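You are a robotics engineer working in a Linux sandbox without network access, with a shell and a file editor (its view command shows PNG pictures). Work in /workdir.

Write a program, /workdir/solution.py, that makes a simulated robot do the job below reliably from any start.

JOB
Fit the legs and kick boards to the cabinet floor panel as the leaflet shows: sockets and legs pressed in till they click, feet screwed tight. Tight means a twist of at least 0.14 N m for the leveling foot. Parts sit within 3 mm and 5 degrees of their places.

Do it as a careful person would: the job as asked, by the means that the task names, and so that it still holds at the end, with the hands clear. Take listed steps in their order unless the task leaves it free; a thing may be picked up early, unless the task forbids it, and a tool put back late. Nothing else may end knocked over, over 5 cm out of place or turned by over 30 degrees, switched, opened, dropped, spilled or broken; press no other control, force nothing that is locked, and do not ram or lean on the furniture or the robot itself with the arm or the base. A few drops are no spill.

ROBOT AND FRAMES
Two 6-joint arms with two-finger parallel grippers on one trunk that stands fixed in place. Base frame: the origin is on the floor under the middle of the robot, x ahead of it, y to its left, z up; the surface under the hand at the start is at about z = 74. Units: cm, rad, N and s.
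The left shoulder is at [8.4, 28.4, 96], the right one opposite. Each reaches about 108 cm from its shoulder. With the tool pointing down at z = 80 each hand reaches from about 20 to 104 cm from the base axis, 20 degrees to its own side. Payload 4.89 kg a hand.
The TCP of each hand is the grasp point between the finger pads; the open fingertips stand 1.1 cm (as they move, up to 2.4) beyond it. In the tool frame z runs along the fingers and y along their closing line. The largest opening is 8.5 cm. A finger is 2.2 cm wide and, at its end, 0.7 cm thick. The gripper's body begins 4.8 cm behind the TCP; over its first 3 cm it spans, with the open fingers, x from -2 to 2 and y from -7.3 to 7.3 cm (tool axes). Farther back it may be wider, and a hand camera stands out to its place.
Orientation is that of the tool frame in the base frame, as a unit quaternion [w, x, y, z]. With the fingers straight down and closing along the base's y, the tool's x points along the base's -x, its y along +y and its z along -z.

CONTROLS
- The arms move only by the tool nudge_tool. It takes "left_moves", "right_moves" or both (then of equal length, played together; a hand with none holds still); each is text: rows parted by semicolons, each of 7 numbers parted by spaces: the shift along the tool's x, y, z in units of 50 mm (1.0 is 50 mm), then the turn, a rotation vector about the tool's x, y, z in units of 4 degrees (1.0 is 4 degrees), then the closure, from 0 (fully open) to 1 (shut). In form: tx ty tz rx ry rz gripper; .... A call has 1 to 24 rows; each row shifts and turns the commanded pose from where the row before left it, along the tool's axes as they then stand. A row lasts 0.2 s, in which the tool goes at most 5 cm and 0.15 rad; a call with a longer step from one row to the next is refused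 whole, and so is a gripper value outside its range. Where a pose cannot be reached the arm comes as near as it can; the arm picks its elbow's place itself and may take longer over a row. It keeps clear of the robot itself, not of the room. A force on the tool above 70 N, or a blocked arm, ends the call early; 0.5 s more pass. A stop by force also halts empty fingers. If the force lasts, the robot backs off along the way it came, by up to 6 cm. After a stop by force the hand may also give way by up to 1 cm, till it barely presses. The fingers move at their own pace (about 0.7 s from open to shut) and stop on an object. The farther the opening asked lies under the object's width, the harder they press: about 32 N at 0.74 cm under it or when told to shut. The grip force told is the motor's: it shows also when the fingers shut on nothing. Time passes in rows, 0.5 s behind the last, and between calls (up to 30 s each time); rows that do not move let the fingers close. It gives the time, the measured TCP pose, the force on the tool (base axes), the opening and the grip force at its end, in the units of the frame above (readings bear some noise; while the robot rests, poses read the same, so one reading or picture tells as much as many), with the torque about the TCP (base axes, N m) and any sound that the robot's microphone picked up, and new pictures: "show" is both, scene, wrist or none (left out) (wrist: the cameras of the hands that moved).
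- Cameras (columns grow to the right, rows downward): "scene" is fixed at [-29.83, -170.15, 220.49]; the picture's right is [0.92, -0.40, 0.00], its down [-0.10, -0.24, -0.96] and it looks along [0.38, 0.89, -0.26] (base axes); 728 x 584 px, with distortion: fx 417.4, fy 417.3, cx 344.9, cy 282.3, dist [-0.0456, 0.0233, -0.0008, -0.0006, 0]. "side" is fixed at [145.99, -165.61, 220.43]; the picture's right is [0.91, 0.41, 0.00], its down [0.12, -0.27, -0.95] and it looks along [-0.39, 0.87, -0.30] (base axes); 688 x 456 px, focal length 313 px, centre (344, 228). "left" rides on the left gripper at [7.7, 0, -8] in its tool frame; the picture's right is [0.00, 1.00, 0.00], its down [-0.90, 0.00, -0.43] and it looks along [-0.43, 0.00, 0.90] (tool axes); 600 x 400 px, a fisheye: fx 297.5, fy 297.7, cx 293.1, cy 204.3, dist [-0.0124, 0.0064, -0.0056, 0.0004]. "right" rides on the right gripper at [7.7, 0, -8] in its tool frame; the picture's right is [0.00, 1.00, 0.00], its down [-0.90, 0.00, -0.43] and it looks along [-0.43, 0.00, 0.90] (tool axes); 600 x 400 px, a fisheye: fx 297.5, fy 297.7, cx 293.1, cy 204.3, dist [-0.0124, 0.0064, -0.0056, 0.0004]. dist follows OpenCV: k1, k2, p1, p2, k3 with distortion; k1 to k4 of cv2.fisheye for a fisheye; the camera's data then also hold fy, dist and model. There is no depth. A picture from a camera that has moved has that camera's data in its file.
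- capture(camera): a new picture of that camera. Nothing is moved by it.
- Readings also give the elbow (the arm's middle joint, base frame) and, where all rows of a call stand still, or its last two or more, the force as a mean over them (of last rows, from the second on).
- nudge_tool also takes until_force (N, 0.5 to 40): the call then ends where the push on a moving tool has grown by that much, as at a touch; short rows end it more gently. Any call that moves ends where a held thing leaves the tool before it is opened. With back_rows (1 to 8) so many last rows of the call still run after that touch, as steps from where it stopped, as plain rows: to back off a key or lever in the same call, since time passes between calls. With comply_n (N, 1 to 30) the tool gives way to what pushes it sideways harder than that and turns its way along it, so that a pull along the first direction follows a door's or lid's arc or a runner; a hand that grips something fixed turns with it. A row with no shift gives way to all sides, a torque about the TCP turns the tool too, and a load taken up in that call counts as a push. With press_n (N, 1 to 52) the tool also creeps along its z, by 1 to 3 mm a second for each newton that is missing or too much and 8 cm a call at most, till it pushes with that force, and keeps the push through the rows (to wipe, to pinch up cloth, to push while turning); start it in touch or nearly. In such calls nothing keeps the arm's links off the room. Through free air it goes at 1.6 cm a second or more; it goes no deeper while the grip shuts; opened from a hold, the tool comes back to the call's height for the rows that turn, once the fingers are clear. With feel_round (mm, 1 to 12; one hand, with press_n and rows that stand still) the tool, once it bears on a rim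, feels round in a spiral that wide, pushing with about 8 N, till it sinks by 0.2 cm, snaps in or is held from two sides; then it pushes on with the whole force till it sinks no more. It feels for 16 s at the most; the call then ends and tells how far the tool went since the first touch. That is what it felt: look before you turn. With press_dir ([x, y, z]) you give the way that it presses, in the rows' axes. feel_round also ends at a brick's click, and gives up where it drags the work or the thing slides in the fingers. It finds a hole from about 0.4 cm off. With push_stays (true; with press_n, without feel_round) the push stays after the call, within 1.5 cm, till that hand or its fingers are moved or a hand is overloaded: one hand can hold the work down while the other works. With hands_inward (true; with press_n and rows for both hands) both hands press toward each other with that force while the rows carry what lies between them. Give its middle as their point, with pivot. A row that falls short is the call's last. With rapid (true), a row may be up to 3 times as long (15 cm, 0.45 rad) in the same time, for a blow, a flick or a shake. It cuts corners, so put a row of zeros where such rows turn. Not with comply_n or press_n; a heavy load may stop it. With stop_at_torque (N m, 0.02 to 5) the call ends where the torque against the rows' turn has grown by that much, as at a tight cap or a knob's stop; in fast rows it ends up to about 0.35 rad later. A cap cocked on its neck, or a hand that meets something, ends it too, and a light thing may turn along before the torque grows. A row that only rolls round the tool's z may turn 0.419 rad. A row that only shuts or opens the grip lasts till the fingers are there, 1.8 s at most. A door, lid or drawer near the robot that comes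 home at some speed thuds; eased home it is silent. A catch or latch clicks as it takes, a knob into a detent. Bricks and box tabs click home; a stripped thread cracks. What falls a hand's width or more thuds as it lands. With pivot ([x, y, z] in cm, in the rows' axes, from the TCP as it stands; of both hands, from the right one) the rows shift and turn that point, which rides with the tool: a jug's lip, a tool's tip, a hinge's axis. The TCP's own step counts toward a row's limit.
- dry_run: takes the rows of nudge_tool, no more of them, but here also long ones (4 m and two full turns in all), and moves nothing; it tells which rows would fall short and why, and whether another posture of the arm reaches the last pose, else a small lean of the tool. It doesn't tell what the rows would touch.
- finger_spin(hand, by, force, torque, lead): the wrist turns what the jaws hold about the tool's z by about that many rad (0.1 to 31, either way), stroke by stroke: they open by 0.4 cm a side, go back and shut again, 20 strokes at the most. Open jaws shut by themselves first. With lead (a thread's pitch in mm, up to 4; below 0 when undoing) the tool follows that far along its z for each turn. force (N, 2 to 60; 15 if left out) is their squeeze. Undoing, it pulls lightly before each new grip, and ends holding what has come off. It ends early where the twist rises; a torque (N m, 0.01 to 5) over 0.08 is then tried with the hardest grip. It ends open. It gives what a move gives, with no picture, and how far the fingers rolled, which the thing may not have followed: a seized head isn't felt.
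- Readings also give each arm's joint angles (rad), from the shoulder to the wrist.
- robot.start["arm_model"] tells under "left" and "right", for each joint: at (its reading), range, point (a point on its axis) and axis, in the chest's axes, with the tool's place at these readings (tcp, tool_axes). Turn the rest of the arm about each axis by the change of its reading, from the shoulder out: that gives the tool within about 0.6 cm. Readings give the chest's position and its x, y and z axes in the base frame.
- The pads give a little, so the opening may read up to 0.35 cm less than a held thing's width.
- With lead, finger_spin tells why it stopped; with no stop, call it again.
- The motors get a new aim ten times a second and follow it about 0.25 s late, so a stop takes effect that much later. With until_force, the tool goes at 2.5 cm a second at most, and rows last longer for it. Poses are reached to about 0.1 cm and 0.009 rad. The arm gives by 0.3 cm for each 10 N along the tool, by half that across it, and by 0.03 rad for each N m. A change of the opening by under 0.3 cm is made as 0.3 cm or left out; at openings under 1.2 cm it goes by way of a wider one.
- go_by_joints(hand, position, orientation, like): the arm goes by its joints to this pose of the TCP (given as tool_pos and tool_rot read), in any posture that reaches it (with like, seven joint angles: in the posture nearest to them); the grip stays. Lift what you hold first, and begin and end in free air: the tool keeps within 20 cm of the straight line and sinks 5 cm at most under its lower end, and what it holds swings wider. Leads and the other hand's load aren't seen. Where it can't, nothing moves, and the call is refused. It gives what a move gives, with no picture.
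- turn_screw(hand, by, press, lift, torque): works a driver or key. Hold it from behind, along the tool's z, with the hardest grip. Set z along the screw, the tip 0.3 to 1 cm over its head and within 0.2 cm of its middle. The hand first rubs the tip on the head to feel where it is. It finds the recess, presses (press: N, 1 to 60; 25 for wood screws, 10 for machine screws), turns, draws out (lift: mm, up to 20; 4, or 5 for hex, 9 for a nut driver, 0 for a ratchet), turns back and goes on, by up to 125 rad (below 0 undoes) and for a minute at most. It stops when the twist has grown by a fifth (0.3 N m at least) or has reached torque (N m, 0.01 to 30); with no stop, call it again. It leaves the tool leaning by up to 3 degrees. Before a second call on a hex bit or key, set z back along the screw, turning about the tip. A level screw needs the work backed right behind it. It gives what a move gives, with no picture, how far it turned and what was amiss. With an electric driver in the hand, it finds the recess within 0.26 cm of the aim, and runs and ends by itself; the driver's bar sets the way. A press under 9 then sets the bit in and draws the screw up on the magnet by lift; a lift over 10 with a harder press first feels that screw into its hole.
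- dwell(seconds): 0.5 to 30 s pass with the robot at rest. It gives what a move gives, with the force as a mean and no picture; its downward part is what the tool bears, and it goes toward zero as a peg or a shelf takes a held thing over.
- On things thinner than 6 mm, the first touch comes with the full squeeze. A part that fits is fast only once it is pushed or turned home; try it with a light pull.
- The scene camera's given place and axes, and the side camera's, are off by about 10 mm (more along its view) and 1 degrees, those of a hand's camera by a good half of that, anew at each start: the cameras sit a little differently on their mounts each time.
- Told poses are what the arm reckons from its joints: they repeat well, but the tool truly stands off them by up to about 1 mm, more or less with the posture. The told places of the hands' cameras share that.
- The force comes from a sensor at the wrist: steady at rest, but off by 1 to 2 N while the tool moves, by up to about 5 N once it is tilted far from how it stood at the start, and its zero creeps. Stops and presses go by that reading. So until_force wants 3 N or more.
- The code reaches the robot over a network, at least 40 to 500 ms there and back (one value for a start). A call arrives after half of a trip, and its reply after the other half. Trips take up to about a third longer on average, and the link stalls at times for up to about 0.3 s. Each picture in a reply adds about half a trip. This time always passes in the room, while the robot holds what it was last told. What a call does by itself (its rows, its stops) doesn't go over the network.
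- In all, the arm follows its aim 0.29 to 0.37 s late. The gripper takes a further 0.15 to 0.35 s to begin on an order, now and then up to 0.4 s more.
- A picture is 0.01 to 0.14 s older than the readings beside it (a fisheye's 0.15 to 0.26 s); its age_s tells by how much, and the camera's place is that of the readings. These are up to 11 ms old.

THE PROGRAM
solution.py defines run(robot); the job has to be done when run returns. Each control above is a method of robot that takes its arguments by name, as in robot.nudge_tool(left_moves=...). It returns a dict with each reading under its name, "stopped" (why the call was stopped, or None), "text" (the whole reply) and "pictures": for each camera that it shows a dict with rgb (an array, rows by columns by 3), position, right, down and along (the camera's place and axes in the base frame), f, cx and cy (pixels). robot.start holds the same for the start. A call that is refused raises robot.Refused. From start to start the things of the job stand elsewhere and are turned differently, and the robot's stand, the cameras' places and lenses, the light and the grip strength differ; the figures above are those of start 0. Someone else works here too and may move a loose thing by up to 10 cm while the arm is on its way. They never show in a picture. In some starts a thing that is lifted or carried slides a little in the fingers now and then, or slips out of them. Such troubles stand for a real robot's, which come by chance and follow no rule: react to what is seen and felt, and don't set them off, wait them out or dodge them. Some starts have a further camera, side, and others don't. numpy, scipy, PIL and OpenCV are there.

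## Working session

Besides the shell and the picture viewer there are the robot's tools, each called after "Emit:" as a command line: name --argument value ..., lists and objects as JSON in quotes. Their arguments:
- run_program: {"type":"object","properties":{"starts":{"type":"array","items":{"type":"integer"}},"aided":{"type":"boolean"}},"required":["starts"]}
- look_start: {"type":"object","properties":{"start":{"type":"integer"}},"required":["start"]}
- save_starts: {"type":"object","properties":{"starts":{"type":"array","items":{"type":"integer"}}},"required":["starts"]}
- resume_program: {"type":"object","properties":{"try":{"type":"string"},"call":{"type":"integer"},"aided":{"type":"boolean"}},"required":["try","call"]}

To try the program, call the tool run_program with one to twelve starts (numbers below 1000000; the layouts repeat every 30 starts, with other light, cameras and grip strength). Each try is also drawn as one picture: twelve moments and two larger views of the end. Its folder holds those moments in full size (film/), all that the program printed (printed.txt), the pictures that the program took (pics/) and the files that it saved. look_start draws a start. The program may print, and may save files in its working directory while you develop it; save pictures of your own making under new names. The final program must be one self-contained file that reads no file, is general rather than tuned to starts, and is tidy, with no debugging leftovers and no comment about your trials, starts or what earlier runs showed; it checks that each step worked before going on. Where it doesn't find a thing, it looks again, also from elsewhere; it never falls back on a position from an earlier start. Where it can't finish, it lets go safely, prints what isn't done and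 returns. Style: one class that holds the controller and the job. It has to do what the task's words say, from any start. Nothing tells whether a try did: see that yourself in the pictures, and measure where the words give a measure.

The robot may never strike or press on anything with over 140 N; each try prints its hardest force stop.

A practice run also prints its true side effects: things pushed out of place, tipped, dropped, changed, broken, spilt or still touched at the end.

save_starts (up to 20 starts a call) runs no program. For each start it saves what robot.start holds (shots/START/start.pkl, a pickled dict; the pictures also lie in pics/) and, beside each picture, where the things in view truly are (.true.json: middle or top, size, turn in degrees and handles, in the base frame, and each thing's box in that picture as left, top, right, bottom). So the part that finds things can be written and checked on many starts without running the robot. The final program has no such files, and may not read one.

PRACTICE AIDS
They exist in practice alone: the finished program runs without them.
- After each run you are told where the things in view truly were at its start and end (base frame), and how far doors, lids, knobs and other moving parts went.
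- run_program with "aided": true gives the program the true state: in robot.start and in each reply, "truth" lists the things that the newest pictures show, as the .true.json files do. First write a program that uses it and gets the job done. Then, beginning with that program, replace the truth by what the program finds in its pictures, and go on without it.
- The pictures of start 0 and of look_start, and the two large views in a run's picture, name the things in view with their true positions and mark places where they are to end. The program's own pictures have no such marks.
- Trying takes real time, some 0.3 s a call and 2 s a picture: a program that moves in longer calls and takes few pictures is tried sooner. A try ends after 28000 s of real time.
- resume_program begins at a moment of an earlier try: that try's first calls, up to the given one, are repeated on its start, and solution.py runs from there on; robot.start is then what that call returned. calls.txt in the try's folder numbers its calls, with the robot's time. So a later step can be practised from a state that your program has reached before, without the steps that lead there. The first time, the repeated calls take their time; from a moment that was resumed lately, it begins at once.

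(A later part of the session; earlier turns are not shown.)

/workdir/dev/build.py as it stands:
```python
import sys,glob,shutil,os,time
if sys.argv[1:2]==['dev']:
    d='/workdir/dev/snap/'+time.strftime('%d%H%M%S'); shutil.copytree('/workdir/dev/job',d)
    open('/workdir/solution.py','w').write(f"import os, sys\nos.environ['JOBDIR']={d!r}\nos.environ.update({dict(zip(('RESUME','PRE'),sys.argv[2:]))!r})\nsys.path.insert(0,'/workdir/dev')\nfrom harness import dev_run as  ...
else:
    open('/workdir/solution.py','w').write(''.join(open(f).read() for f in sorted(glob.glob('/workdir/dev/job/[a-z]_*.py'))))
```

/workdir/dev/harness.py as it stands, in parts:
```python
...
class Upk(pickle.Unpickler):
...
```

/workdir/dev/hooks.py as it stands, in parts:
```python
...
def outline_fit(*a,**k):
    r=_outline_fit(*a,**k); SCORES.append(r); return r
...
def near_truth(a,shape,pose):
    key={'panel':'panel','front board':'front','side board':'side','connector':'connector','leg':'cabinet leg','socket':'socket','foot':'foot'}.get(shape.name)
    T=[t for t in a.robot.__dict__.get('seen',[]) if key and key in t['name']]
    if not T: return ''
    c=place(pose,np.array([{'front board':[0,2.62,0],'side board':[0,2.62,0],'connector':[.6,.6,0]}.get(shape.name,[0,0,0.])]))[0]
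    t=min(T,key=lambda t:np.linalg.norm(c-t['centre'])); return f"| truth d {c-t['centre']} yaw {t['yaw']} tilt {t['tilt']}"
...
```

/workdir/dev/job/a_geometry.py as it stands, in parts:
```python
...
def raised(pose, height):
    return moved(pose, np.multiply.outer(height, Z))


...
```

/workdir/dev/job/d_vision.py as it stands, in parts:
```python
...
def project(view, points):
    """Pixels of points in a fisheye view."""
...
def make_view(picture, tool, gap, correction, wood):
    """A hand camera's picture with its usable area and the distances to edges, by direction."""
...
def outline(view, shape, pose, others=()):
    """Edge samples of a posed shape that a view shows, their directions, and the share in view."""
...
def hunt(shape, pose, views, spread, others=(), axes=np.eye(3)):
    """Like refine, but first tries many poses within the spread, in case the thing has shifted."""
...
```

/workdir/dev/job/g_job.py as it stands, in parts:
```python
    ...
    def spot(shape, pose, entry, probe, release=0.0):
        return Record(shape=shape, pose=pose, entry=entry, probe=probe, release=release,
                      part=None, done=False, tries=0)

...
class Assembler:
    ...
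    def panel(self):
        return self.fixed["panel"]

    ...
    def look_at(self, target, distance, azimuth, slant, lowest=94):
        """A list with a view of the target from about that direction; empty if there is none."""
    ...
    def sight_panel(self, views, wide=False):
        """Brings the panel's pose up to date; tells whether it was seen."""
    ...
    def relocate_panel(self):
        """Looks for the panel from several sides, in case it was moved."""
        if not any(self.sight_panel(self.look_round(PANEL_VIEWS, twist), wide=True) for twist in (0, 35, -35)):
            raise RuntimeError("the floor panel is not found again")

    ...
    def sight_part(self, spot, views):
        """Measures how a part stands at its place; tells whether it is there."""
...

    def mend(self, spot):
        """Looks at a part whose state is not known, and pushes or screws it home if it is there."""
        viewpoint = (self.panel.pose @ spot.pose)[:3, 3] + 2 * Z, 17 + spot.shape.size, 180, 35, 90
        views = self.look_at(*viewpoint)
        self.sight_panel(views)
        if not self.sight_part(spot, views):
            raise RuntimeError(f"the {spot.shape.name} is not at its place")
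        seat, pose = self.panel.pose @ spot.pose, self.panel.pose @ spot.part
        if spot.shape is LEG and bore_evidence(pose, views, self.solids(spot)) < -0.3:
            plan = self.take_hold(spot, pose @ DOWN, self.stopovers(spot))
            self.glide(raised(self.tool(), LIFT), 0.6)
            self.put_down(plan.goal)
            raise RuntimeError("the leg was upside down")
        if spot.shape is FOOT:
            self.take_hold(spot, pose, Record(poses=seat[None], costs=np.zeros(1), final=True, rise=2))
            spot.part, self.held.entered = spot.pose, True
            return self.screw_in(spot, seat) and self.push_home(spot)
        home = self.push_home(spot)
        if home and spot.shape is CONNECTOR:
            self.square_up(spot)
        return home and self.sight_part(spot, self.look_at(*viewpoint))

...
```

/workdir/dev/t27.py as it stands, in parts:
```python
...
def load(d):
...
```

```bash
cd /workdir/dev; grep -n '^\[ 2[123][0-9]' ../runs/024_start87/log.txt | cut -c1-200 | head -20; cat > t45.py <<'E'
from top import *
f=open('../runs/024_start87/held.pkl','rb'); ims=[]
while 1:
    n,held,shot,cam,seen=Upk(f).load()
    if n in (218,230):
        v=make_view(*shot,cam.correction,cam.wood); T=shot[1]; a=Record(robot=Record(seen=seen))
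        im=cv2.resize((255*(shot[0]['rgb']/255.)**.7).astype('uint8'),None,fx=1.3,fy=1.3)
        best=None
        for dz in np.arange(0,3.1,.6):
            p=hunt(held.shape,raised(T@held.pose,-dz),[v],[.6,.08,.6,1,8,.6],axes=T[:3,:3]); sc=outline_fit(held.shape,p,[v]); print(n,dz,round(sc,2),near_truth(a,held.shape,p))
            if best is None or sc>best[0]: best=sc,p
        for u in (project(v,outline(v,held.shape,best[1])[0])+.5)*1.3-.5: cv2.circle(im,(int(u[0]),int(u[1])),1,(255,0,0),-1)
        ims.append(im[::-1,::-1,::-1])
    if n>=230: break
cv2.imwrite('../view/a.png',np.hstack(ims))
E
python3 t45.py
```

```text
122:[ 210  550.1    97]   held d [ 0.16 -0.03  2.46] [-0.11 -1.28 -0.25] score [0.21 0.43 0.63] | truth d [ 0.03 -0.    0.16] yaw -90.0 tilt 1
123:[ 210  550.1    97]   panel d [ 0.01 -0.01  0.06] [ 0.   -0.03 -0.36] score 0.65 | truth d [ 0.07 -0.01  0.08] yaw -90.0 tilt 0
124:[ 211  553.0    97]   sound heard: pop, pop
125:[ 214  558.3    98]   sink 1.42 3 stop r p [71.55 -6.96 91.62] F [-4.5  0.5 -1.8] T [ 0.12  0.16 -0.02] gap 1.23 in row 10 (right hand): force; 's line, as far along as the to
126:[ 215  559.7    98]   sink 0.91 3 stop r p [71.57 -6.97 91.62] F [-3.6  0.3 -1.7] T [ 0.12  0.17 -0.02] gap 1.23 in row 4 (right hand): force; 's line, as far along as the too
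127:[ 216  561.0    98] enter False 1.01 lined [-0.    0.01  0.02] [-1.11  0.76  0.06]
128:[ 218  563.0    98]   held d [ 0.34 -0.04  1.48] [ 0.73 -3.57 -0.08] score [0.29 0.33 0.4  0.21 0.   0.   0.29 0.14 0.   0.   0.   0.24 0.18 0.27] | truth d [ 0.74  0.4  -0.78] yaw -90.0 tilt 9
129:[ 218  563.0    98]   panel d [0. 0. 0.] [0. 0. 0.] score 0.21 | truth d [-1.93  0.09  0.08] yaw -90.0 tilt 0
130:[ 227  584.5   102]   panel d [ 1.98 -0.08 -0.06] [0.01 0.09 0.34] score 0.69 | truth d [0.05 0.   0.02] yaw -90.0 tilt 0
131:[ 230  591.4   102]   held d [ 0.09 -0.01 -0.04] [-0.1   0.6  -0.14] score [0.44 0.46 0.44] | truth d [ 0.38  0.56 -0.88] yaw -90.0 tilt 7
132:[ 230  591.4   102]   panel d [-0.    0.04  0.04] [ 0.   -0.01  0.04] score 0.62 | truth d [0.05 0.05 0.06] yaw -90.0 tilt 0
133:[ 236  603.0   102]   sink 1.37 3 stop r p [73.54 -8.08 92.6 ] F [-0.5 -0.6 -1.6] T [ 0.1  -0.07  0.01] gap 1.2 in row 14 (right hand): force; 's line, as far along as the to
134:[ 237  605.3   102]   sink 0.46 3 stop r p [73.53 -8.07 92.17] F [-0.6 -0.5 -1.8] T [ 0.1  -0.1  -0.01] gap 1.2 in row 8 (right hand): force; 's line, as far along as the too
135:[ 237  605.3   102] enter True -0.97 lined [ 0.03 -0.07 -0.03] [-0.04  0.16 -0.01]
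136:[ 238  606.5   102]   sink 4.40 5 stop r p [73.53 -8.06 92.13] F [-0.9 -0.5  0.1] T [ 0.15 -0.07  0.  ] gap 1.2 in row 3 (right hand): force; 's line, as far along as the too
137:[ 239  608.2   102]   sink 4.96 5 stop r p [73.51 -8.06 92.12] F [-0.5 -0.4 -0.1] T [ 0.1  -0.09  0.  ] gap 1.2 in row 5 (right hand): force; 's line, as far along as the too
218 0.0 0.44 | truth d [ 0.74  0.36 -0.76] yaw -90.0 tilt 9
218 0.6 0.38 | truth d [ 0.7   0.5  -0.66] yaw -90.0 tilt 9
218 1.2 0.47 | truth d [ 0.63  0.47 -0.54] yaw -90.0 tilt 9
218 1.7999999999999998 0.48 | truth d [ 0.63  0.29 -0.67] yaw -90.0 tilt 9
218 2.4 0.45 | truth d [ 0.61  0.63 -1.3 ] yaw -90.0 tilt 9
218 3.0 0.33 | truth d [ 0.76  0.11 -1.74] yaw -90.0 tilt 9
230 0.0 0.45 | truth d [ 0.36  0.53 -0.67] yaw -90.0 tilt 7
230 0.6 0.47 | truth d [ 0.32  0.49 -0.66] yaw -90.0 tilt 7
230 1.2 0.45 | truth d [ 0.35  0.53 -1.06] yaw -90.0 tilt 7
230 1.7999999999999998 0.43 | truth d [ 0.37  0.54 -1.1 ] yaw -90.0 tilt 7
230 2.4 0.45 | truth d [ 0.35  0.55 -1.1 ] yaw -90.0 tilt 7
230 3.0 0.35 | truth d [ 0.35  0.53 -1.51] yaw -90.0 tilt 7
```

View /workdir/view/a.png

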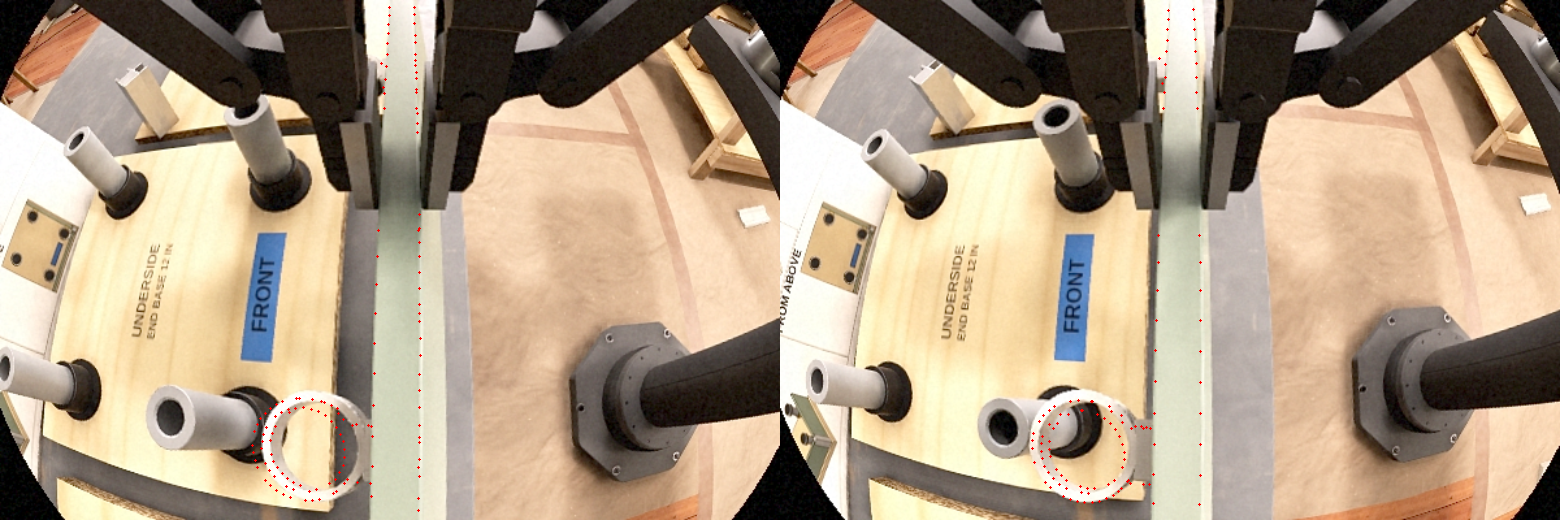

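```bash
cd /workdir; sed -n 196,223p runs/027_start122/log.txt | sed 's/in row.*//' | cut -c1-200; grep -h 'plan .* foot' runs/02[47]_start*/log.txt | awk '{for(i=1;i<=NF;i++) if($i=="plan") h=$(i+1); for(i=1;i<=NF;i++) if($i=="lean") print h,$(i+1)}' | sort | uniq -c | sort -k1nr | head -30
```

```text
[ 357  876.8   133]   part connector True 0.61 [0.03 0.1  0.02] tilt 0.5 az -0.4
[ 357  876.8   133] ===== foot [ 8.5 -9.5]
[ 357  876.8   134] plan right foot [67.24 30.28 76.54] tilt 0.0 az 159.1 cost 1.3 final True open 6.8 lean 10->10 cam [2.38 8.87 8.81] tcp [0.05 0.2  2.27] goal [ 86.89 -19.12  84.84] (0.2s)
[ 362  889.3   134] take [67.17 30.2  76.52] tilt 0.3 az 158.9 moved [0.11 0.39] score [0.75] gap 4.72 38.1 F [-0.1 -0.8  0.8] | truth d [-0.03 -0.    0.02] yaw -90.0 tilt 0
[ 366  897.3   134]   held d [-0.04 -0.    0.03] [-0.2   0.08  0.01] score [0.71 0.71 0.69] | truth d [-0.   -0.    0.04] yaw -118.0 tilt 0
[ 366  897.3   134]   panel d [0.05 0.   0.  ] [ 0.02 -0.02 -0.1 ] score 0.59 | truth d [-0.03 -0.01  0.04] yaw -94.0 tilt 0
[ 372  908.5   135]   sink 1.00 5 stop r p [ 86.68 -19.28  88.32] F [ 0.3 -1.4  0.5] T [0.1  0.01 0.07] gap 4.72 
[ 372  908.5   135] enter True -0.62 lined [0.02 0.05 0.05] [ 0.39 -0.18  0.06]
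[ 373  910.0   135]   sink 0.60 4 stop r p [ 86.68 -19.28  88.32] F [ 0.7 -0.3  1. ] T [0.04 0.02 0.09] gap 4.72 
[ 375  916.6   135]   stroke False sank 0.20 r p [ 87.24 -19.03  88.11] F [-4.9 -2.5  3. ] T [-0.16 -0.19  0.05] gap 4.72 
[ 382  942.3   135]   stroke False sank 0.36 r p [ 87.15 -19.08  87.74] F [-4.7 -2.1  4.8] T [-0.03 -0.18  0.09] gap 4.76 
[ 389  968.0   135]   stroke False sank 0.35 r p [ 87.2  -19.02  87.36] F [-4.7 -3.   6.1] T [-0.14 -0.23  0.07] gap 4.79 
[ 397  999.3   135]   row STOP err [ 0.42 83.45] r p [ 86.83 -18.93  87.02] F [ 0.7 -1.7  0.9] T [ 0.15 -0.02 -0.13] gap 4.72 
[ 405 1009.9   135]   tighten True [-0.17  0.2   0.22  0.22  0.24  0.23  0.25  0.25  1.06]
[ 405 1009.9   135]   stroke True sank 0.31 r p [ 86.88 -18.92  86.99] F [-1.2 -1.2  0.4] T [0.06 0.01 1.1 ] gap 4.72 
[ 409 1015.5   135] screwed True
[ 409 1015.5   135] secure True
[ 409 1015.5   135] ===== foot [8.5 9.5]
[ 409 1015.5   135] plan right foot [77.21 21.76 76.55] tilt 0.0 az 91.4 cost 2.5 final True open 6.8 lean 20->20 cam [ 0.   10.48  7.38] tcp [0.   0.51 2.5 ] goal [88.34 -0.19 84.86] (0.6s)
[ 414 1027.7   135] take [77.18 21.67 76.51] tilt 0.8 az 91.4 moved [0.1  0.83] score [0.67] gap 4.79 37.4 F [ 1.  -1.4  1.6] | truth d [-0.02 -0.03  0.01] yaw -90.0 tilt 0
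[ 418 1035.2   136]   held d [-0.18 -0.03  0.15] [ 0.63 -0.94  0.08] score [0.56 0.56 0.55] | truth d [ 0.13 -0.05 -0.03] yaw -111.0 tilt 1
[ 418 1035.2   136]   panel d [ 0.03 -0.06 -0.  ] [-0.01  0.01 -0.25] score 0.52 | truth d [-0.   -0.07  0.04] yaw -95.0 tilt 0
[ 424 1046.7   136]   sink 1.04 5 stop r p [87.78 -0.09 88.61] F [ 1.1 -1.4  0.7] T [0.14 0.23 0.11] gap 4.79 
[ 424 1046.7   136] enter True -0.69 lined [-0.1  -0.05  0.09] [ 0.01 -0.11 -0.08]
[ 425 1048.3   136]   sink 0.60 4 stop r p [87.78 -0.09 88.61] F [ 2.1 -1.   1.3] T [0.11 0.24 0.11] gap 4.79 
[ 426 1050.2   136]   stroke False sank 0.03 r p [87.88  0.15 88.58] F [4.3 0.  2.6] T [-0.18  0.44  0.1 ] gap 4.79 
[ 431 1065.2   136]   stroke False sank 0.12 r p [87.82  0.19 88.45] F [3.  1.7 3.3] T [-0.26  0.82  0.08] gap 4.72 
[ 436 1080.1   136]   stroke False sank 0.15 r p [87.7   0.13 88.34] F [ 0.9 -1.2  6.6] T [0.   0.48 0.05] gap 4.76 
     26 left 0->0
     23 left 10->10
     16 right 10->10
     10 right 20->20
      5 right 30->30
      3 left 20->20
      2 right 34->20
      1 left 26->30
      1 left 28->20
      1 left 28->30
```

```bash
cd /workdir; python3 - <<'E'
p='dev/job/g_job.py'; s=open(p).read()
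old=s[s.index("    def mend(self, spot):"):s.index("        seat, pose = self.panel.pose @ spot.pose, self.panel.pose @ spot.part")]
new='''    def look_at_spot(self, spot):
        return self.look_at((self.panel.pose @ spot.pose)[:3, 3] + 2 * Z, 17 + spot.shape.size, 180, 35, 90)

    def mend(self, spot):
        """Looks at a part whose state is not known, and pushes or screws it home if it is there."""
        views = self.look_at_spot(spot)
        if not self.sight_panel(views):
            self.relocate_panel()
            views = self.look_at_spot(spot)
        if not self.sight_part(spot, views):
            raise RuntimeError(f"the {spot.shape.name} is not at its place")
'''
s=s.replace(old,new).replace("self.sight_part(spot, self.look_at(*viewpoint))","self.sight_part(spot, self.look_at_spot(spot))")
open(p,'w').write(s)
E
grep -n viewpoint dev/job/g_job.py; python3 dev/build.py dev
```

```text
(no output)
```

Emit:
run_program --starts '[137,143,144,145,149,150,151,153,159,161,162,163]' --aided true

```text
start 137: the program ran to its end; ended at 1476 s after 526 calls; force stops 0; side effects: none; picture: runs/028_start137/film.png
truly, at the start (base frame, cm): cabinet floor panel middle [77.4, -8.9, 74.9], turned -90.0 degrees; front kick board middle [75.9, -39.5, 79.3], turned 0.0 degrees; side kick board middle [86.0, -51.6, 78.1], turned -1.0 degrees; corner connector middle [89.9, -28.5, 79.3], turned 92.0 degrees; leg socket middle [66.6, 14.4, 77.1], turned -93.0 degrees; cabinet leg middle [61.4, -28.7, 76.8], turned -140.0 degrees; leveling foot middle [77.0, 22.4, 76.5], turned -93.0 degrees; leg socket middle [76.5, 13.9, 77.1], turned -93.0 degrees; cabinet leg middle [70.2, -30.4, 79.4], turned -90.0 degrees; leveling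 foot middle [87.0, 21.9, 76.5], turned -93.0 degrees; leg socket middle [86.5, 13.4, 77.1], turned -93.0 degrees; cabinet leg middle [58.3, -21.6, 75.6], turned 118.0 degrees; leveling foot middle [67.4, 31.4, 76.5], turned -93.0 degrees; leg socket middle [60.7, 22.1, 76.1], turned -102.0 degrees; cabinet leg middle [82.6, -27.9, 76.8], turned 28.0 degrees; leveling foot middle [77.4, 30.9, 76.5], turned -93.0 degrees
truly, at the end (base frame, cm): cabinet floor panel middle [77.4, -8.7, 74.9], turned -90.0 degrees; front kick board middle [67.8, -7.4, 79.9], turned -90.0 degrees; side kick board middle [78.9, -19.3, 79.9], turned 0.0 degrees; corner connector middle [65.9, -21.4, 79.9], turned -89.0 degrees; leg socket middle [85.9, 0.8, 76.5], turned -114.0 degrees; cabinet leg middle [68.9, 0.7, 80.5], turned -123.0 degrees; leveling foot middle [85.9, 0.8, 84.8], turned -107.0 degrees; leg socket middle [86.0, -18.2, 76.5], turned -122.0 degrees; cabinet leg middle [85.9, 0.8, 80.5], turned -64.0 degrees; leveling foot middle [69.0, -18.3, 84.8], turned -117.0 degrees; leg socket middle [68.9, 0.7, 76.5], turned -100.0 degrees; cabinet leg middle [86.0, -18.2, 80.5], turned 102.0 degrees; leveling foot middle [86.0, -18.2, 84.8], turned -126.0 degrees; leg socket middle [69.0, -18.3, 76.5], turned -146.0 degrees; cabinet leg middle [69.0, -18.3, 80.5], turned 64.0 degrees; leveling foot middle [68.9, 0.7, 84.8], turned -117.0 degrees

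start 143: the program ran to its end; ended at 1409 s after 585 calls; force stops 0; side effects: none; picture: runs/028_start143/film.png
truly, at the start (base frame, cm): cabinet floor panel middle [83.2, -8.7, 74.9], turned -95.0 degrees; front kick board middle [77.0, -40.8, 79.3], turned -4.0 degrees; side kick board middle [76.6, -49.6, 79.3], turned -4.0 degrees; corner connector middle [90.9, -32.5, 79.3], turned -94.0 degrees; leg socket middle [59.4, 13.4, 75.9], turned 72.0 degrees; cabinet leg middle [65.9, -30.8, 79.4], turned -94.0 degrees; leveling foot middle [77.0, 23.1, 76.5], turned -88.0 degrees; leg socket middle [77.3, 14.6, 77.1], turned -88.0 degrees; cabinet leg middle [72.0, -31.3, 79.4], turned -94.0 degrees; leveling foot middle [87.0, 23.4, 76.5], turned -88.0 degrees; leg socket middle [87.3, 14.9, 77.1], turned -88.0 degrees; cabinet leg middle [78.2, -31.8, 79.4], turned -94.0 degrees; leveling foot middle [66.8, 31.3, 76.5], turned -88.0 degrees; leg socket middle [67.0, 22.8, 77.1], turned -88.0 degrees; cabinet leg middle [85.0, -33.2, 76.8], turned 108.0 degrees; leveling foot middle [76.8, 31.6, 76.5], turned -88.0 degrees
truly, at the end (base frame, cm): cabinet floor panel middle [83.1, -8.2, 74.9], turned -96.0 degrees; front kick board middle [73.6, -5.9, 79.9], turned -96.0 degrees; side kick board middle [83.5, -18.9, 79.9], turned -6.0 degrees; corner connector middle [70.3, -19.6, 79.9], turned -96.0 degrees; cabinet leg middle [92.6, 0.4, 80.5], turned -69.0 degrees; leveling foot middle [92.6, 0.4, 84.8], turned -108.0 degrees; leg socket middle [92.6, 0.4, 76.5], turned -97.0 degrees; cabinet leg middle [75.6, 2.1, 80.5], turned -77.0 degrees; leveling foot middle [75.6, 2.1, 84.8], turned -105.0 degrees; leg socket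 middle [75.6, 2.1, 76.5], turned -99.0 degrees; cabinet leg middle [90.6, -18.5, 80.5], turned -90.0 degrees; leveling foot middle [90.6, -18.5, 84.8], turned -131.0 degrees; leg socket middle [90.6, -18.5, 76.5], turned -127.0 degrees; cabinet leg middle [73.7, -16.8, 80.5], turned 155.0 degrees; leveling foot middle [73.7, -16.8, 84.8], turned -127.0 degrees; tea towel middle [83.3, 63.8, 88.3], its own corners [[74.2, 73.5, 88.4], [74.9, 53.8, 88.4], [91.8, 54.3, 88.3], [91.0, 73.9, 88.3]], 100% lying open

start 144: the program ran to its end; ended at 1764 s after 648 calls; force stops 0; side effects: none; picture: runs/028_start144/film.png
truly, at the start (base frame, cm): cabinet floor panel middle [80.1, -8.7, 74.9], turned -90.0 degrees; front kick board middle [78.2, -42.8, 79.3], turned 13.0 degrees; side kick board middle [80.4, -51.4, 79.3], turned 13.0 degrees; corner connector middle [89.3, -28.0, 79.3], turned 55.0 degrees; leg socket middle [61.0, 12.1, 76.1], turned 30.0 degrees; cabinet leg middle [65.4, -39.0, 76.8], turned -117.0 degrees; leveling foot middle [77.2, 21.7, 76.5], turned -90.0 degrees; leg socket middle [77.2, 13.2, 77.1], turned -90.0 degrees; cabinet leg middle [71.1, -33.4, 76.8], turned -92.0 degrees; leveling foot middle [87.2, 21.7, 76.5], turned -90.0 degrees; leg socket middle [87.2, 13.2, 77.1], turned -90.0 degrees; cabinet leg middle [80.4, -25.3, 75.6], turned 89.0 degrees; leveling foot middle [67.2, 30.2, 76.5], turned -90.0 degrees; leg socket middle [67.2, 21.7, 77.1], turned -90.0 degrees; cabinet leg middle [84.2, -34.5, 76.8], turned -12.0 degrees; leveling foot middle [77.2, 30.2, 76.5], turned -90.0 degrees
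truly, at the end (base frame, cm): cabinet floor panel middle [81.0, -8.0, 74.9], turned -91.0 degrees; front kick board middle [71.3, -6.5, 79.9], turned -91.0 degrees; side kick board middle [82.2, -18.7, 79.9], turned -1.0 degrees; corner connector middle [69.1, -20.6, 79.9], turned -90.0 degrees; leg socket middle [72.4, -17.4, 76.5], turned -4.0 degrees; cabinet leg middle [89.4, -17.6, 80.5], turned -178.0 degrees; leveling foot middle [89.6, 1.4, 84.8], turned -97.0 degrees; leg socket middle [89.6, 1.4, 76.5], turned -100.0 degrees; cabinet leg middle [89.6, 1.4, 80.5], turned 21.0 degrees; leveling foot middle [72.6, 1.6, 84.8], turned -114.0 degrees; leg socket middle [72.6, 1.6, 76.5], turned -94.0 degrees; cabinet leg middle [72.4, -17.4, 80.5], turned -139.0 degrees; leveling foot middle [89.4, -17.6, 84.8], turned -131.0 degrees; leg socket middle [89.4, -17.6, 76.5], turned -126.0 degrees; cabinet leg middle [72.6, 1.6, 80.5], turned 159.0 degrees; leveling foot middle [72.4, -17.4, 84.8], turned -126.0 degrees

start 145: the program ran to its end; ended at 1441 s after 549 calls; force stops 0; side effects: none; picture: runs/028_start145/film.png
truly, at the start (base frame, cm): cabinet floor panel middle [83.7, -13.8, 74.9], turned -90.0 degrees; front kick board middle [82.5, -43.6, 79.3], turned 2.0 degrees; side kick board middle [83.1, -52.4, 79.3], turned 2.0 degrees; corner connector middle [105.8, -43.4, 75.3], turned -101.0 degrees; leg socket middle [72.5, 8.5, 77.1], turned -89.0 degrees; cabinet leg middle [70.4, -34.9, 79.4], turned -88.0 degrees; leveling foot middle [82.3, 17.1, 76.5], turned -89.0 degrees; leg socket middle [82.5, 8.7, 77.1], turned -89.0 degrees; cabinet leg middle [76.6, -34.7, 79.4], turned -88.0 degrees; leveling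 foot middle [92.3, 17.3, 76.5], turned -89.0 degrees; leg socket middle [92.5, 8.8, 77.1], turned -89.0 degrees; cabinet leg middle [86.7, -34.9, 76.8], turned 21.0 degrees; leveling foot middle [72.2, 25.5, 76.5], turned -89.0 degrees; leg socket middle [66.1, 17.6, 76.1], turned -144.0 degrees; cabinet leg middle [92.9, -34.6, 76.8], turned -101.0 degrees; leveling foot middle [82.2, 25.6, 76.5], turned -89.0 degrees
truly, at the end (base frame, cm): cabinet floor panel middle [83.5, -13.5, 74.9], turned -90.0 degrees; front kick board middle [73.9, -12.1, 79.9], turned -90.0 degrees; side kick board middle [84.9, -24.2, 79.9], turned 0.0 degrees; corner connector middle [72.0, -26.3, 79.9], turned -180.0 degrees; leg socket middle [92.0, -23.0, 76.5], turned -107.0 degrees; cabinet leg middle [92.1, -4.0, 80.5], turned -70.0 degrees; leveling foot middle [92.1, -4.0, 84.8], turned -111.0 degrees; leg socket middle [92.1, -4.0, 76.5], turned -98.0 degrees; cabinet leg middle [92.0, -23.0, 80.5], turned -81.0 degrees; leveling foot middle [75.1, -4.0, 84.8], turned -105.0 degrees; leg socket middle [75.1, -4.0, 76.5], turned -100.0 degrees; cabinet leg middle [75.1, -4.0, 80.5], turned 156.0 degrees; leveling foot middle [92.0, -23.0, 84.8], turned -119.0 degrees; leg socket middle [75.0, -23.0, 76.5], turned 164.0 degrees; cabinet leg middle [75.0, -23.0, 80.5], turned -87.0 degrees; leveling foot middle [75.0, -23.0, 84.8], turned -125.0 degrees

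start 149: the program ran to its end; ended at 1442 s after 559 calls; force stops 0; side effects: none; picture: runs/028_start149/film.png
truly, at the start (base frame, cm): cabinet floor panel middle [77.5, -8.7, 74.9], turned -92.0 degrees; front kick board middle [77.9, -39.9, 79.3], turned -3.0 degrees; side kick board middle [77.7, -48.7, 79.3], turned -3.0 degrees; corner connector middle [91.6, -31.3, 79.3], turned -93.0 degrees; leg socket middle [65.0, 12.7, 77.1], turned -89.0 degrees; cabinet leg middle [63.3, -31.8, 76.8], turned -85.0 degrees; leveling foot middle [75.0, 21.3, 76.5], turned -89.0 degrees; leg socket middle [75.0, 12.8, 77.1], turned -89.0 degrees; cabinet leg middle [72.8, -30.5, 79.4], turned -93.0 degrees; leveling foot middle [85.0, 21.4, 76.5], turned -89.0 degrees; leg socket middle [85.0, 12.9, 77.1], turned -89.0 degrees; cabinet leg middle [80.1, -32.7, 76.8], turned -113.0 degrees; leveling foot middle [64.9, 29.7, 76.5], turned -89.0 degrees; leg socket middle [65.0, 21.2, 77.1], turned -89.0 degrees; cabinet leg middle [86.6, -33.1, 76.8], turned 17.0 degrees; leveling foot middle [74.9, 29.8, 76.5], turned -89.0 degrees
truly, at the end (base frame, cm): cabinet floor panel middle [78.1, -8.8, 74.9], turned -93.0 degrees; front kick board middle [68.6, -6.9, 79.9], turned -93.0 degrees; side kick board middle [78.9, -19.5, 79.9], turned -3.0 degrees; corner connector middle [65.8, -20.8, 79.9], turned -92.0 degrees; leg socket middle [87.1, 0.2, 76.5], turned -101.0 degrees; cabinet leg middle [86.0, -18.8, 80.5], turned 74.0 degrees; leveling foot middle [87.1, 0.2, 84.8], turned -109.0 degrees; leg socket middle [86.0, -18.8, 76.5], turned -120.0 degrees; cabinet leg middle [87.1, 0.2, 80.5], turned -68.0 degrees; leveling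 foot middle [69.0, -17.8, 84.8], turned -123.0 degrees; leg socket middle [70.2, 1.2, 76.5], turned -100.0 degrees; cabinet leg middle [70.2, 1.2, 80.5], turned -56.0 degrees; leveling foot middle [86.0, -18.8, 84.8], turned -131.0 degrees; leg socket middle [69.0, -17.8, 76.5], turned -118.0 degrees; cabinet leg middle [69.0, -17.8, 80.5], turned 142.0 degrees; leveling foot middle [70.2, 1.2, 84.8], turned -112.0 degrees

start 150: the program ran to its end; ended at 1309 s after 531 calls; force stops 0; side effects: none; picture: runs/028_start150/film.png
truly, at the start (base frame, cm): cabinet floor panel middle [81.2, -9.9, 74.9], turned -92.0 degrees; front kick board middle [76.4, -40.7, 79.3], turned -2.0 degrees; side kick board middle [76.4, -49.5, 79.3], turned -2.0 degrees; corner connector middle [89.6, -31.8, 79.3], turned 87.0 degrees; leg socket middle [64.9, 14.7, 77.1], turned -91.0 degrees; cabinet leg middle [63.4, -33.8, 76.8], turned -147.0 degrees; leveling foot middle [75.0, 23.1, 76.5], turned -91.0 degrees; leg socket middle [74.9, 14.6, 77.1], turned -91.0 degrees; cabinet leg middle [70.4, -29.8, 76.8], turned -167.0 degrees; leveling foot middle [85.0, 23.0, 76.5], turned -91.0 degrees; leg socket middle [84.9, 14.5, 77.1], turned -91.0 degrees; cabinet leg middle [77.2, -31.7, 79.4], turned -92.0 degrees; leveling foot middle [65.1, 31.7, 76.5], turned -91.0 degrees; leg socket middle [65.0, 23.2, 77.1], turned -91.0 degrees; cabinet leg middle [83.4, -31.9, 79.4], turned -92.0 degrees; leveling foot middle [75.1, 31.6, 76.5], turned -91.0 degrees
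truly, at the end (base frame, cm): cabinet floor panel middle [81.2, -9.8, 74.9], turned -91.0 degrees; front kick board middle [71.5, -8.2, 79.9], turned -91.0 degrees; side kick board middle [82.4, -20.4, 79.9], turned -1.0 degrees; corner connector middle [69.2, -22.3, 79.9], turned -91.0 degrees; leg socket middle [89.5, -19.4, 76.5], turned -124.0 degrees; cabinet leg middle [72.5, -19.1, 80.5], turned 62.0 degrees; leveling foot middle [89.8, -0.4, 84.8], turned -112.0 degrees; leg socket middle [72.5, -19.1, 76.5], turned -119.0 degrees; cabinet leg middle [72.8, -0.1, 80.5], turned -155.0 degrees; leveling foot middle [72.5, -19.1, 84.8], turned -119.0 degrees; leg socket middle [72.8, -0.1, 76.5], turned -93.0 degrees; cabinet leg middle [89.5, -19.4, 80.5], turned -74.0 degrees; leveling foot middle [89.5, -19.4, 84.8], turned -130.0 degrees; leg socket middle [89.8, -0.4, 76.5], turned -117.0 degrees; cabinet leg middle [89.8, -0.4, 80.5], turned -68.0 degrees; leveling foot middle [72.8, -0.1, 84.8], turned -112.0 degrees

start 151: the program ran to its end; ended at 1354 s after 529 calls; force stops 0; side effects: none; picture: runs/028_start151/film.png
truly, at the start (base frame, cm): cabinet floor panel middle [78.7, -8.8, 74.9], turned -90.0 degrees; front kick board middle [77.0, -39.4, 79.3], turned 0.0 degrees; side kick board middle [77.3, -48.2, 79.3], turned 0.0 degrees; corner connector middle [89.8, -32.7, 79.3], turned 156.0 degrees; leg socket middle [60.8, 11.8, 76.0], turned -124.0 degrees; cabinet leg middle [61.0, -24.3, 75.6], turned -122.0 degrees; leveling foot middle [77.2, 21.7, 76.5], turned -90.0 degrees; leg socket middle [77.2, 13.2, 77.1], turned -90.0 degrees; cabinet leg middle [71.4, -30.3, 79.4], turned -90.0 degrees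; leveling foot middle [87.2, 21.7, 76.5], turned -90.0 degrees; leg socket middle [87.2, 13.2, 77.1], turned -90.0 degrees; cabinet leg middle [77.6, -30.3, 79.4], turned -90.0 degrees; leveling foot middle [58.6, 31.8, 76.4], turned -95.0 degrees; leg socket middle [67.2, 21.7, 77.1], turned -90.0 degrees; cabinet leg middle [83.8, -30.3, 79.4], turned -90.0 degrees; leveling foot middle [77.2, 30.2, 76.5], turned -90.0 degrees
truly, at the end (base frame, cm): cabinet floor panel middle [78.5, -8.0, 74.9], turned -91.0 degrees; front kick board middle [68.7, -6.5, 79.9], turned -91.0 degrees; side kick board middle [79.6, -18.7, 79.9], turned -1.0 degrees; corner connector middle [66.6, -20.6, 79.9], turned -90.0 degrees; leg socket middle [69.8, -17.3, 76.5], turned -156.0 degrees; cabinet leg middle [69.8, -17.3, 80.5], turned -119.0 degrees; leveling foot middle [86.8, -17.6, 84.8], turned -105.0 degrees; leg socket middle [87.1, 1.4, 76.5], turned -97.0 degrees; cabinet leg middle [87.1, 1.4, 80.5], turned -65.0 degrees; leveling foot middle [87.1, 1.4, 84.8], turned -102.0 degrees; leg socket middle [70.1, 1.7, 76.5], turned -105.0 degrees; cabinet leg middle [86.8, -17.6, 80.5], turned -83.0 degrees; leveling foot middle [70.1, 1.7, 84.8], turned -124.0 degrees; leg socket middle [86.8, -17.6, 76.5], turned -118.0 degrees; cabinet leg middle [70.1, 1.7, 80.5], turned -70.0 degrees; leveling foot middle [69.8, -17.3, 84.8], turned -122.0 degrees

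start 153: the program ran to its end; ended at 1499 s after 643 calls; force stops 0; side effects: none; picture: runs/028_start153/film.png
truly, at the start (base frame, cm): cabinet floor panel middle [83.3, -7.9, 74.9], turned -93.0 degrees; front kick board middle [82.0, -39.4, 79.3], turned 0.0 degrees; side kick board middle [82.3, -48.2, 79.3], turned 0.0 degrees; corner connector middle [102.6, -28.7, 75.5], turned -88.0 degrees; leg socket middle [65.9, 16.5, 76.1], turned 173.0 degrees; cabinet leg middle [64.3, -33.4, 76.1], turned -118.0 degrees; leveling foot middle [82.3, 22.7, 76.5], turned -92.0 degrees; leg socket middle [82.0, 14.2, 77.1], turned -92.0 degrees; cabinet leg middle [76.4, -30.3, 79.4], turned -90.0 degrees; leveling foot middle [92.3, 22.4, 76.5], turned -92.0 degrees; leg socket middle [92.0, 13.9, 77.1], turned -92.0 degrees; cabinet leg middle [71.4, -29.0, 76.8], turned 22.0 degrees; leveling foot middle [72.5, 31.5, 76.5], turned -92.0 degrees; leg socket middle [72.3, 23.0, 77.1], turned -92.0 degrees; cabinet leg middle [88.8, -30.3, 79.4], turned -90.0 degrees; leveling foot middle [82.5, 31.2, 76.5], turned -92.0 degrees
truly, at the end (base frame, cm): cabinet floor panel middle [83.0, -8.2, 74.9], turned -93.0 degrees; front kick board middle [73.5, -6.3, 79.9], turned -93.0 degrees; side kick board middle [83.9, -18.9, 79.9], turned -3.0 degrees; corner connector middle [70.8, -20.1, 79.9], turned -93.0 degrees; leg socket middle [74.0, -17.2, 76.5], turned 141.0 degrees; cabinet leg middle [75.1, 1.8, 80.5], turned -132.0 degrees; leveling foot middle [92.0, 0.8, 84.8], turned -105.0 degrees; leg socket middle [92.0, 0.8, 76.5], turned -102.0 degrees; cabinet leg middle [92.0, 0.8, 80.5], turned -76.0 degrees; leveling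 foot middle [75.1, 1.8, 84.8], turned -104.0 degrees; leg socket middle [75.1, 1.8, 76.5], turned -100.0 degrees; cabinet leg middle [74.0, -17.2, 80.5], turned -76.0 degrees; leveling foot middle [91.0, -18.1, 84.8], turned -119.0 degrees; leg socket middle [91.0, -18.1, 76.5], turned -123.0 degrees; cabinet leg middle [91.0, -18.1, 80.5], turned -84.0 degrees; leveling foot middle [74.0, -17.2, 84.8], turned -130.0 degrees

start 159: the program ran to its end; ended at 1480 s after 589 calls; force stops 0; side effects: none; picture: runs/028_start159/film.png
truly, at the start (base frame, cm): cabinet floor panel middle [78.7, -3.8, 74.9], turned -90.0 degrees; front kick board middle [76.2, -33.9, 79.3], turned -1.0 degrees; side kick board middle [84.8, -53.5, 76.3], turned -161.0 degrees; corner connector middle [98.5, -25.6, 75.3], turned -88.0 degrees; leg socket middle [67.8, 17.7, 77.1], turned -78.0 degrees; cabinet leg middle [64.6, -24.6, 79.4], turned -91.0 degrees; leveling foot middle [75.9, 28.1, 76.5], turned -78.0 degrees; leg socket middle [77.6, 19.8, 77.1], turned -78.0 degrees; cabinet leg middle [70.8, -24.7, 79.4], turned -91.0 degrees; leveling foot middle [85.7, 30.2, 76.5], turned -78.0 degrees; leg socket middle [87.4, 21.8, 77.1], turned -78.0 degrees; cabinet leg middle [77.0, -24.8, 79.4], turned -91.0 degrees; leveling foot middle [64.3, 34.4, 76.5], turned -78.0 degrees; leg socket middle [66.1, 26.0, 77.1], turned -78.0 degrees; cabinet leg middle [67.1, -41.4, 76.8], turned -175.0 degrees; leveling foot middle [74.1, 36.4, 76.5], turned -78.0 degrees
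truly, at the end (base frame, cm): cabinet floor panel middle [78.7, -4.2, 74.9], turned -90.0 degrees; front kick board middle [69.0, -2.9, 79.9], turned -90.0 degrees; side kick board middle [80.0, -14.9, 79.9], turned 0.0 degrees; corner connector middle [66.9, -17.0, 79.9], turned -179.0 degrees; leg socket middle [87.2, -13.7, 76.5], turned -93.0 degrees; cabinet leg middle [87.2, 5.3, 80.5], turned -52.0 degrees; leveling foot middle [70.2, -13.7, 84.8], turned -110.0 degrees; leg socket middle [70.2, -13.7, 76.5], turned -116.0 degrees; cabinet leg middle [70.2, 5.3, 80.5], turned -63.0 degrees; leveling foot middle [70.2, 5.3, 84.8], turned -98.0 degrees; leg socket middle [70.2, 5.3, 76.5], turned -88.0 degrees; cabinet leg middle [87.2, -13.7, 80.4], turned -89.0 degrees; leveling foot middle [87.2, -13.7, 84.8], turned -107.0 degrees; leg socket middle [87.2, 5.3, 76.5], turned -97.0 degrees; cabinet leg middle [70.2, -13.7, 80.5], turned -163.0 degrees; leveling foot middle [87.2, 5.3, 84.8], turned -107.0 degrees
Trouble: the socket is not in the fingers.

start 161: the program ran to its end; ended at 1399 s after 566 calls; force stops 0; side effects: none; picture: runs/028_start161/film.png
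truly, at the start (base frame, cm): cabinet floor panel middle [78.3, -7.0, 74.9], turned -173.0 degrees; front kick board middle [78.3, -41.3, 79.3], turned 5.0 degrees; side kick board middle [79.4, -50.1, 79.3], turned 5.0 degrees; corner connector middle [92.3, -33.2, 79.3], turned 34.0 degrees; leg socket middle [65.5, 14.4, 77.1], turned -88.0 degrees; cabinet leg middle [64.3, -32.9, 76.8], turned -59.0 degrees; leveling foot middle [75.2, 23.2, 76.5], turned -88.0 degrees; leg socket middle [75.5, 14.7, 77.1], turned -88.0 degrees; cabinet leg middle [75.0, -34.0, 76.8], turned 40.0 degrees; leveling foot middle [85.2, 23.5, 76.5], turned -88.0 degrees; leg socket middle [85.5, 15.0, 77.1], turned -88.0 degrees; cabinet leg middle [75.5, -28.0, 76.5], turned 135.0 degrees; leveling foot middle [65.0, 31.4, 76.5], turned -88.0 degrees; leg socket middle [65.2, 22.9, 77.1], turned -88.0 degrees; cabinet leg middle [80.8, -33.8, 76.8], turned 170.0 degrees; leveling foot middle [75.0, 31.7, 76.5], turned -88.0 degrees
truly, at the end (base frame, cm): cabinet floor panel middle [78.4, -7.2, 74.9], turned -172.0 degrees; front kick board middle [78.4, 2.6, 79.9], turned -172.0 degrees; side kick board middle [68.0, -10.0, 79.9], turned -82.0 degrees; corner connector middle [64.2, 2.6, 79.9], turned -172.0 degrees; leg socket middle [86.7, 2.5, 76.5], turned -159.0 degrees; cabinet leg middle [86.7, 2.5, 80.5], turned -116.0 degrees; leveling foot middle [86.7, 2.5, 84.8], turned -103.0 degrees; leg socket middle [70.1, -16.9, 76.5], turned -103.0 degrees; cabinet leg middle [67.8, -0.1, 80.5], turned -44.0 degrees; leveling foot middle [70.1, -16.9, 84.8], turned -120.0 degrees; leg socket middle [67.8, -0.1, 76.5], turned -90.0 degrees; cabinet leg middle [89.0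, -14.3, 80.5], turned -147.0 degrees; leveling foot middle [89.0, -14.3, 84.8], turned -115.0 degrees; leg socket middle [89.0, -14.3, 76.5], turned -118.0 degrees; cabinet leg middle [70.1, -16.9, 80.5], turned 170.0 degrees; leveling foot middle [67.8, -0.1, 84.8], turned -115.0 degrees

start 162: the program ran to its end; ended at 1605 s after 613 calls; force stops 0; side effects: none; picture: runs/028_start162/film.png
truly, at the start (base frame, cm): cabinet floor panel middle [78.7, -8.8, 74.9], turned -90.0 degrees; front kick board middle [77.0, -39.4, 79.3], turned 0.0 degrees; side kick board middle [77.3, -48.2, 79.3], turned 0.0 degrees; corner connector middle [96.6, -31.0, 76.3], turned -106.0 degrees; leg socket middle [65.7, 12.7, 77.1], turned -85.0 degrees; cabinet leg middle [62.4, -27.5, 76.8], turned 141.0 degrees; leveling foot middle [74.9, 22.1, 76.5], turned -85.0 degrees; leg socket middle [75.6, 13.6, 77.1], turned -85.0 degrees; cabinet leg middle [69.5, -26.8, 76.8], turned 106.0 degrees; leveling foot middle [84.8, 23.0, 76.5], turned -85.0 degrees; leg socket middle [85.6, 14.5, 77.1], turned -85.0 degrees; cabinet leg middle [77.6, -30.3, 79.4], turned -90.0 degrees; leveling foot middle [64.1, 29.7, 76.5], turned -85.0 degrees; leg socket middle [64.9, 21.2, 77.1], turned -85.0 degrees; cabinet leg middle [85.5, -27.8, 76.8], turned -108.0 degrees; leveling foot middle [74.1, 30.6, 76.5], turned -85.0 degrees
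truly, at the end (base frame, cm): cabinet floor panel middle [79.6, -8.3, 74.9], turned -91.0 degrees; front kick board middle [69.9, -6.8, 79.9], turned -91.0 degrees; side kick board middle [80.8, -19.0, 79.9], turned -1.0 degrees; corner connector middle [67.8, -20.8, 79.9], turned 179.0 degrees; leg socket middle [87.9, -17.9, 76.5], turned -108.0 degrees; cabinet leg middle [87.9, -17.9, 80.5], turned 161.0 degrees; leveling foot middle [88.2, 1.1, 84.8], turned -109.0 degrees; leg socket middle [88.2, 1.1, 76.5], turned -99.0 degrees; cabinet leg middle [71.2, 1.3, 80.5], turned 67.0 degrees; leveling foot middle [70.9, -17.7, 84.8], turned -120.0 degrees; leg socket middle [71.2, 1.3, 76.5], turned -90.0 degrees; cabinet leg middle [88.2, 1.1, 80.5], turned -74.0 degrees; leveling foot middle [87.9, -17.9, 84.8], turned -124.0 degrees; leg socket middle [70.9, -17.7, 76.5], turned -120.0 degrees; cabinet leg middle [70.9, -17.7, 80.5], turned 159.0 degrees; leveling foot middle [71.2, 1.3, 84.8], turned -115.0 degrees

start 163: the program ran to its end; ended at 1446 s after 587 calls; force stops 0; side effects: none; picture: runs/028_start163/film.png
truly, at the start (base frame, cm): cabinet floor panel middle [83.6, -9.2, 74.9], turned -91.0 degrees; front kick board middle [78.4, -40.8, 79.3], turned 3.0 degrees; side kick board middle [82.3, -60.3, 77.2], turned -1.0 degrees; corner connector middle [91.8, -33.0, 79.3], turned 100.0 degrees; leg socket middle [59.1, 16.2, 75.9], turned 92.0 degrees; cabinet leg middle [66.1, -32.4, 79.4], turned -87.0 degrees; leveling foot middle [77.2, 21.7, 76.5], turned -90.0 degrees; leg socket middle [77.2, 13.2, 77.1], turned -90.0 degrees; cabinet leg middle [72.3, -32.0, 79.4], turned -87.0 degrees; leveling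 foot middle [87.2, 21.7, 76.5], turned -90.0 degrees; leg socket middle [87.2, 13.2, 77.1], turned -90.0 degrees; cabinet leg middle [78.5, -31.7, 79.4], turned -87.0 degrees; leveling foot middle [67.2, 30.2, 76.5], turned -90.0 degrees; leg socket middle [67.2, 21.7, 77.1], turned -90.0 degrees; cabinet leg middle [83.4, -31.9, 76.8], turned -26.0 degrees; leveling foot middle [77.2, 30.2, 76.5], turned -90.0 degrees
truly, at the end (base frame, cm): cabinet floor panel middle [83.4, -9.1, 74.9], turned -92.0 degrees; front kick board middle [73.7, -7.5, 79.9], turned -92.0 degrees; side kick board middle [84.4, -19.9, 79.9], turned -2.0 degrees; corner connector middle [71.2, -21.4, 79.9], turned -92.0 degrees; leg socket middle [92.2, 0.1, 76.5], turned -22.0 degrees; cabinet leg middle [92.2, 0.1, 80.5], turned -65.0 degrees; leveling foot middle [92.2, 0.1, 84.8], turned -91.0 degrees; leg socket middle [74.6, -18.3, 76.5], turned -120.0 degrees; cabinet leg middle [91.6, -18.9, 80.5], turned -80.0 degrees; leveling foot middle [74.6, -18.3, 84.8], turned -124.0 degrees; leg socket middle [75.2, 0.7, 76.5], turned -97.0 degrees; cabinet leg middle [75.2, 0.7, 80.5], turned -69.0 degrees; leveling foot middle [91.6, -18.9, 84.8], turned -132.0 degrees; leg socket middle [91.6, -18.9, 76.5], turned -125.0 degrees; cabinet leg middle [74.6, -18.3, 80.5], turned -110.0 degrees; leveling foot middle [75.2, 0.7, 84.8], turned -113.0 degrees
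```

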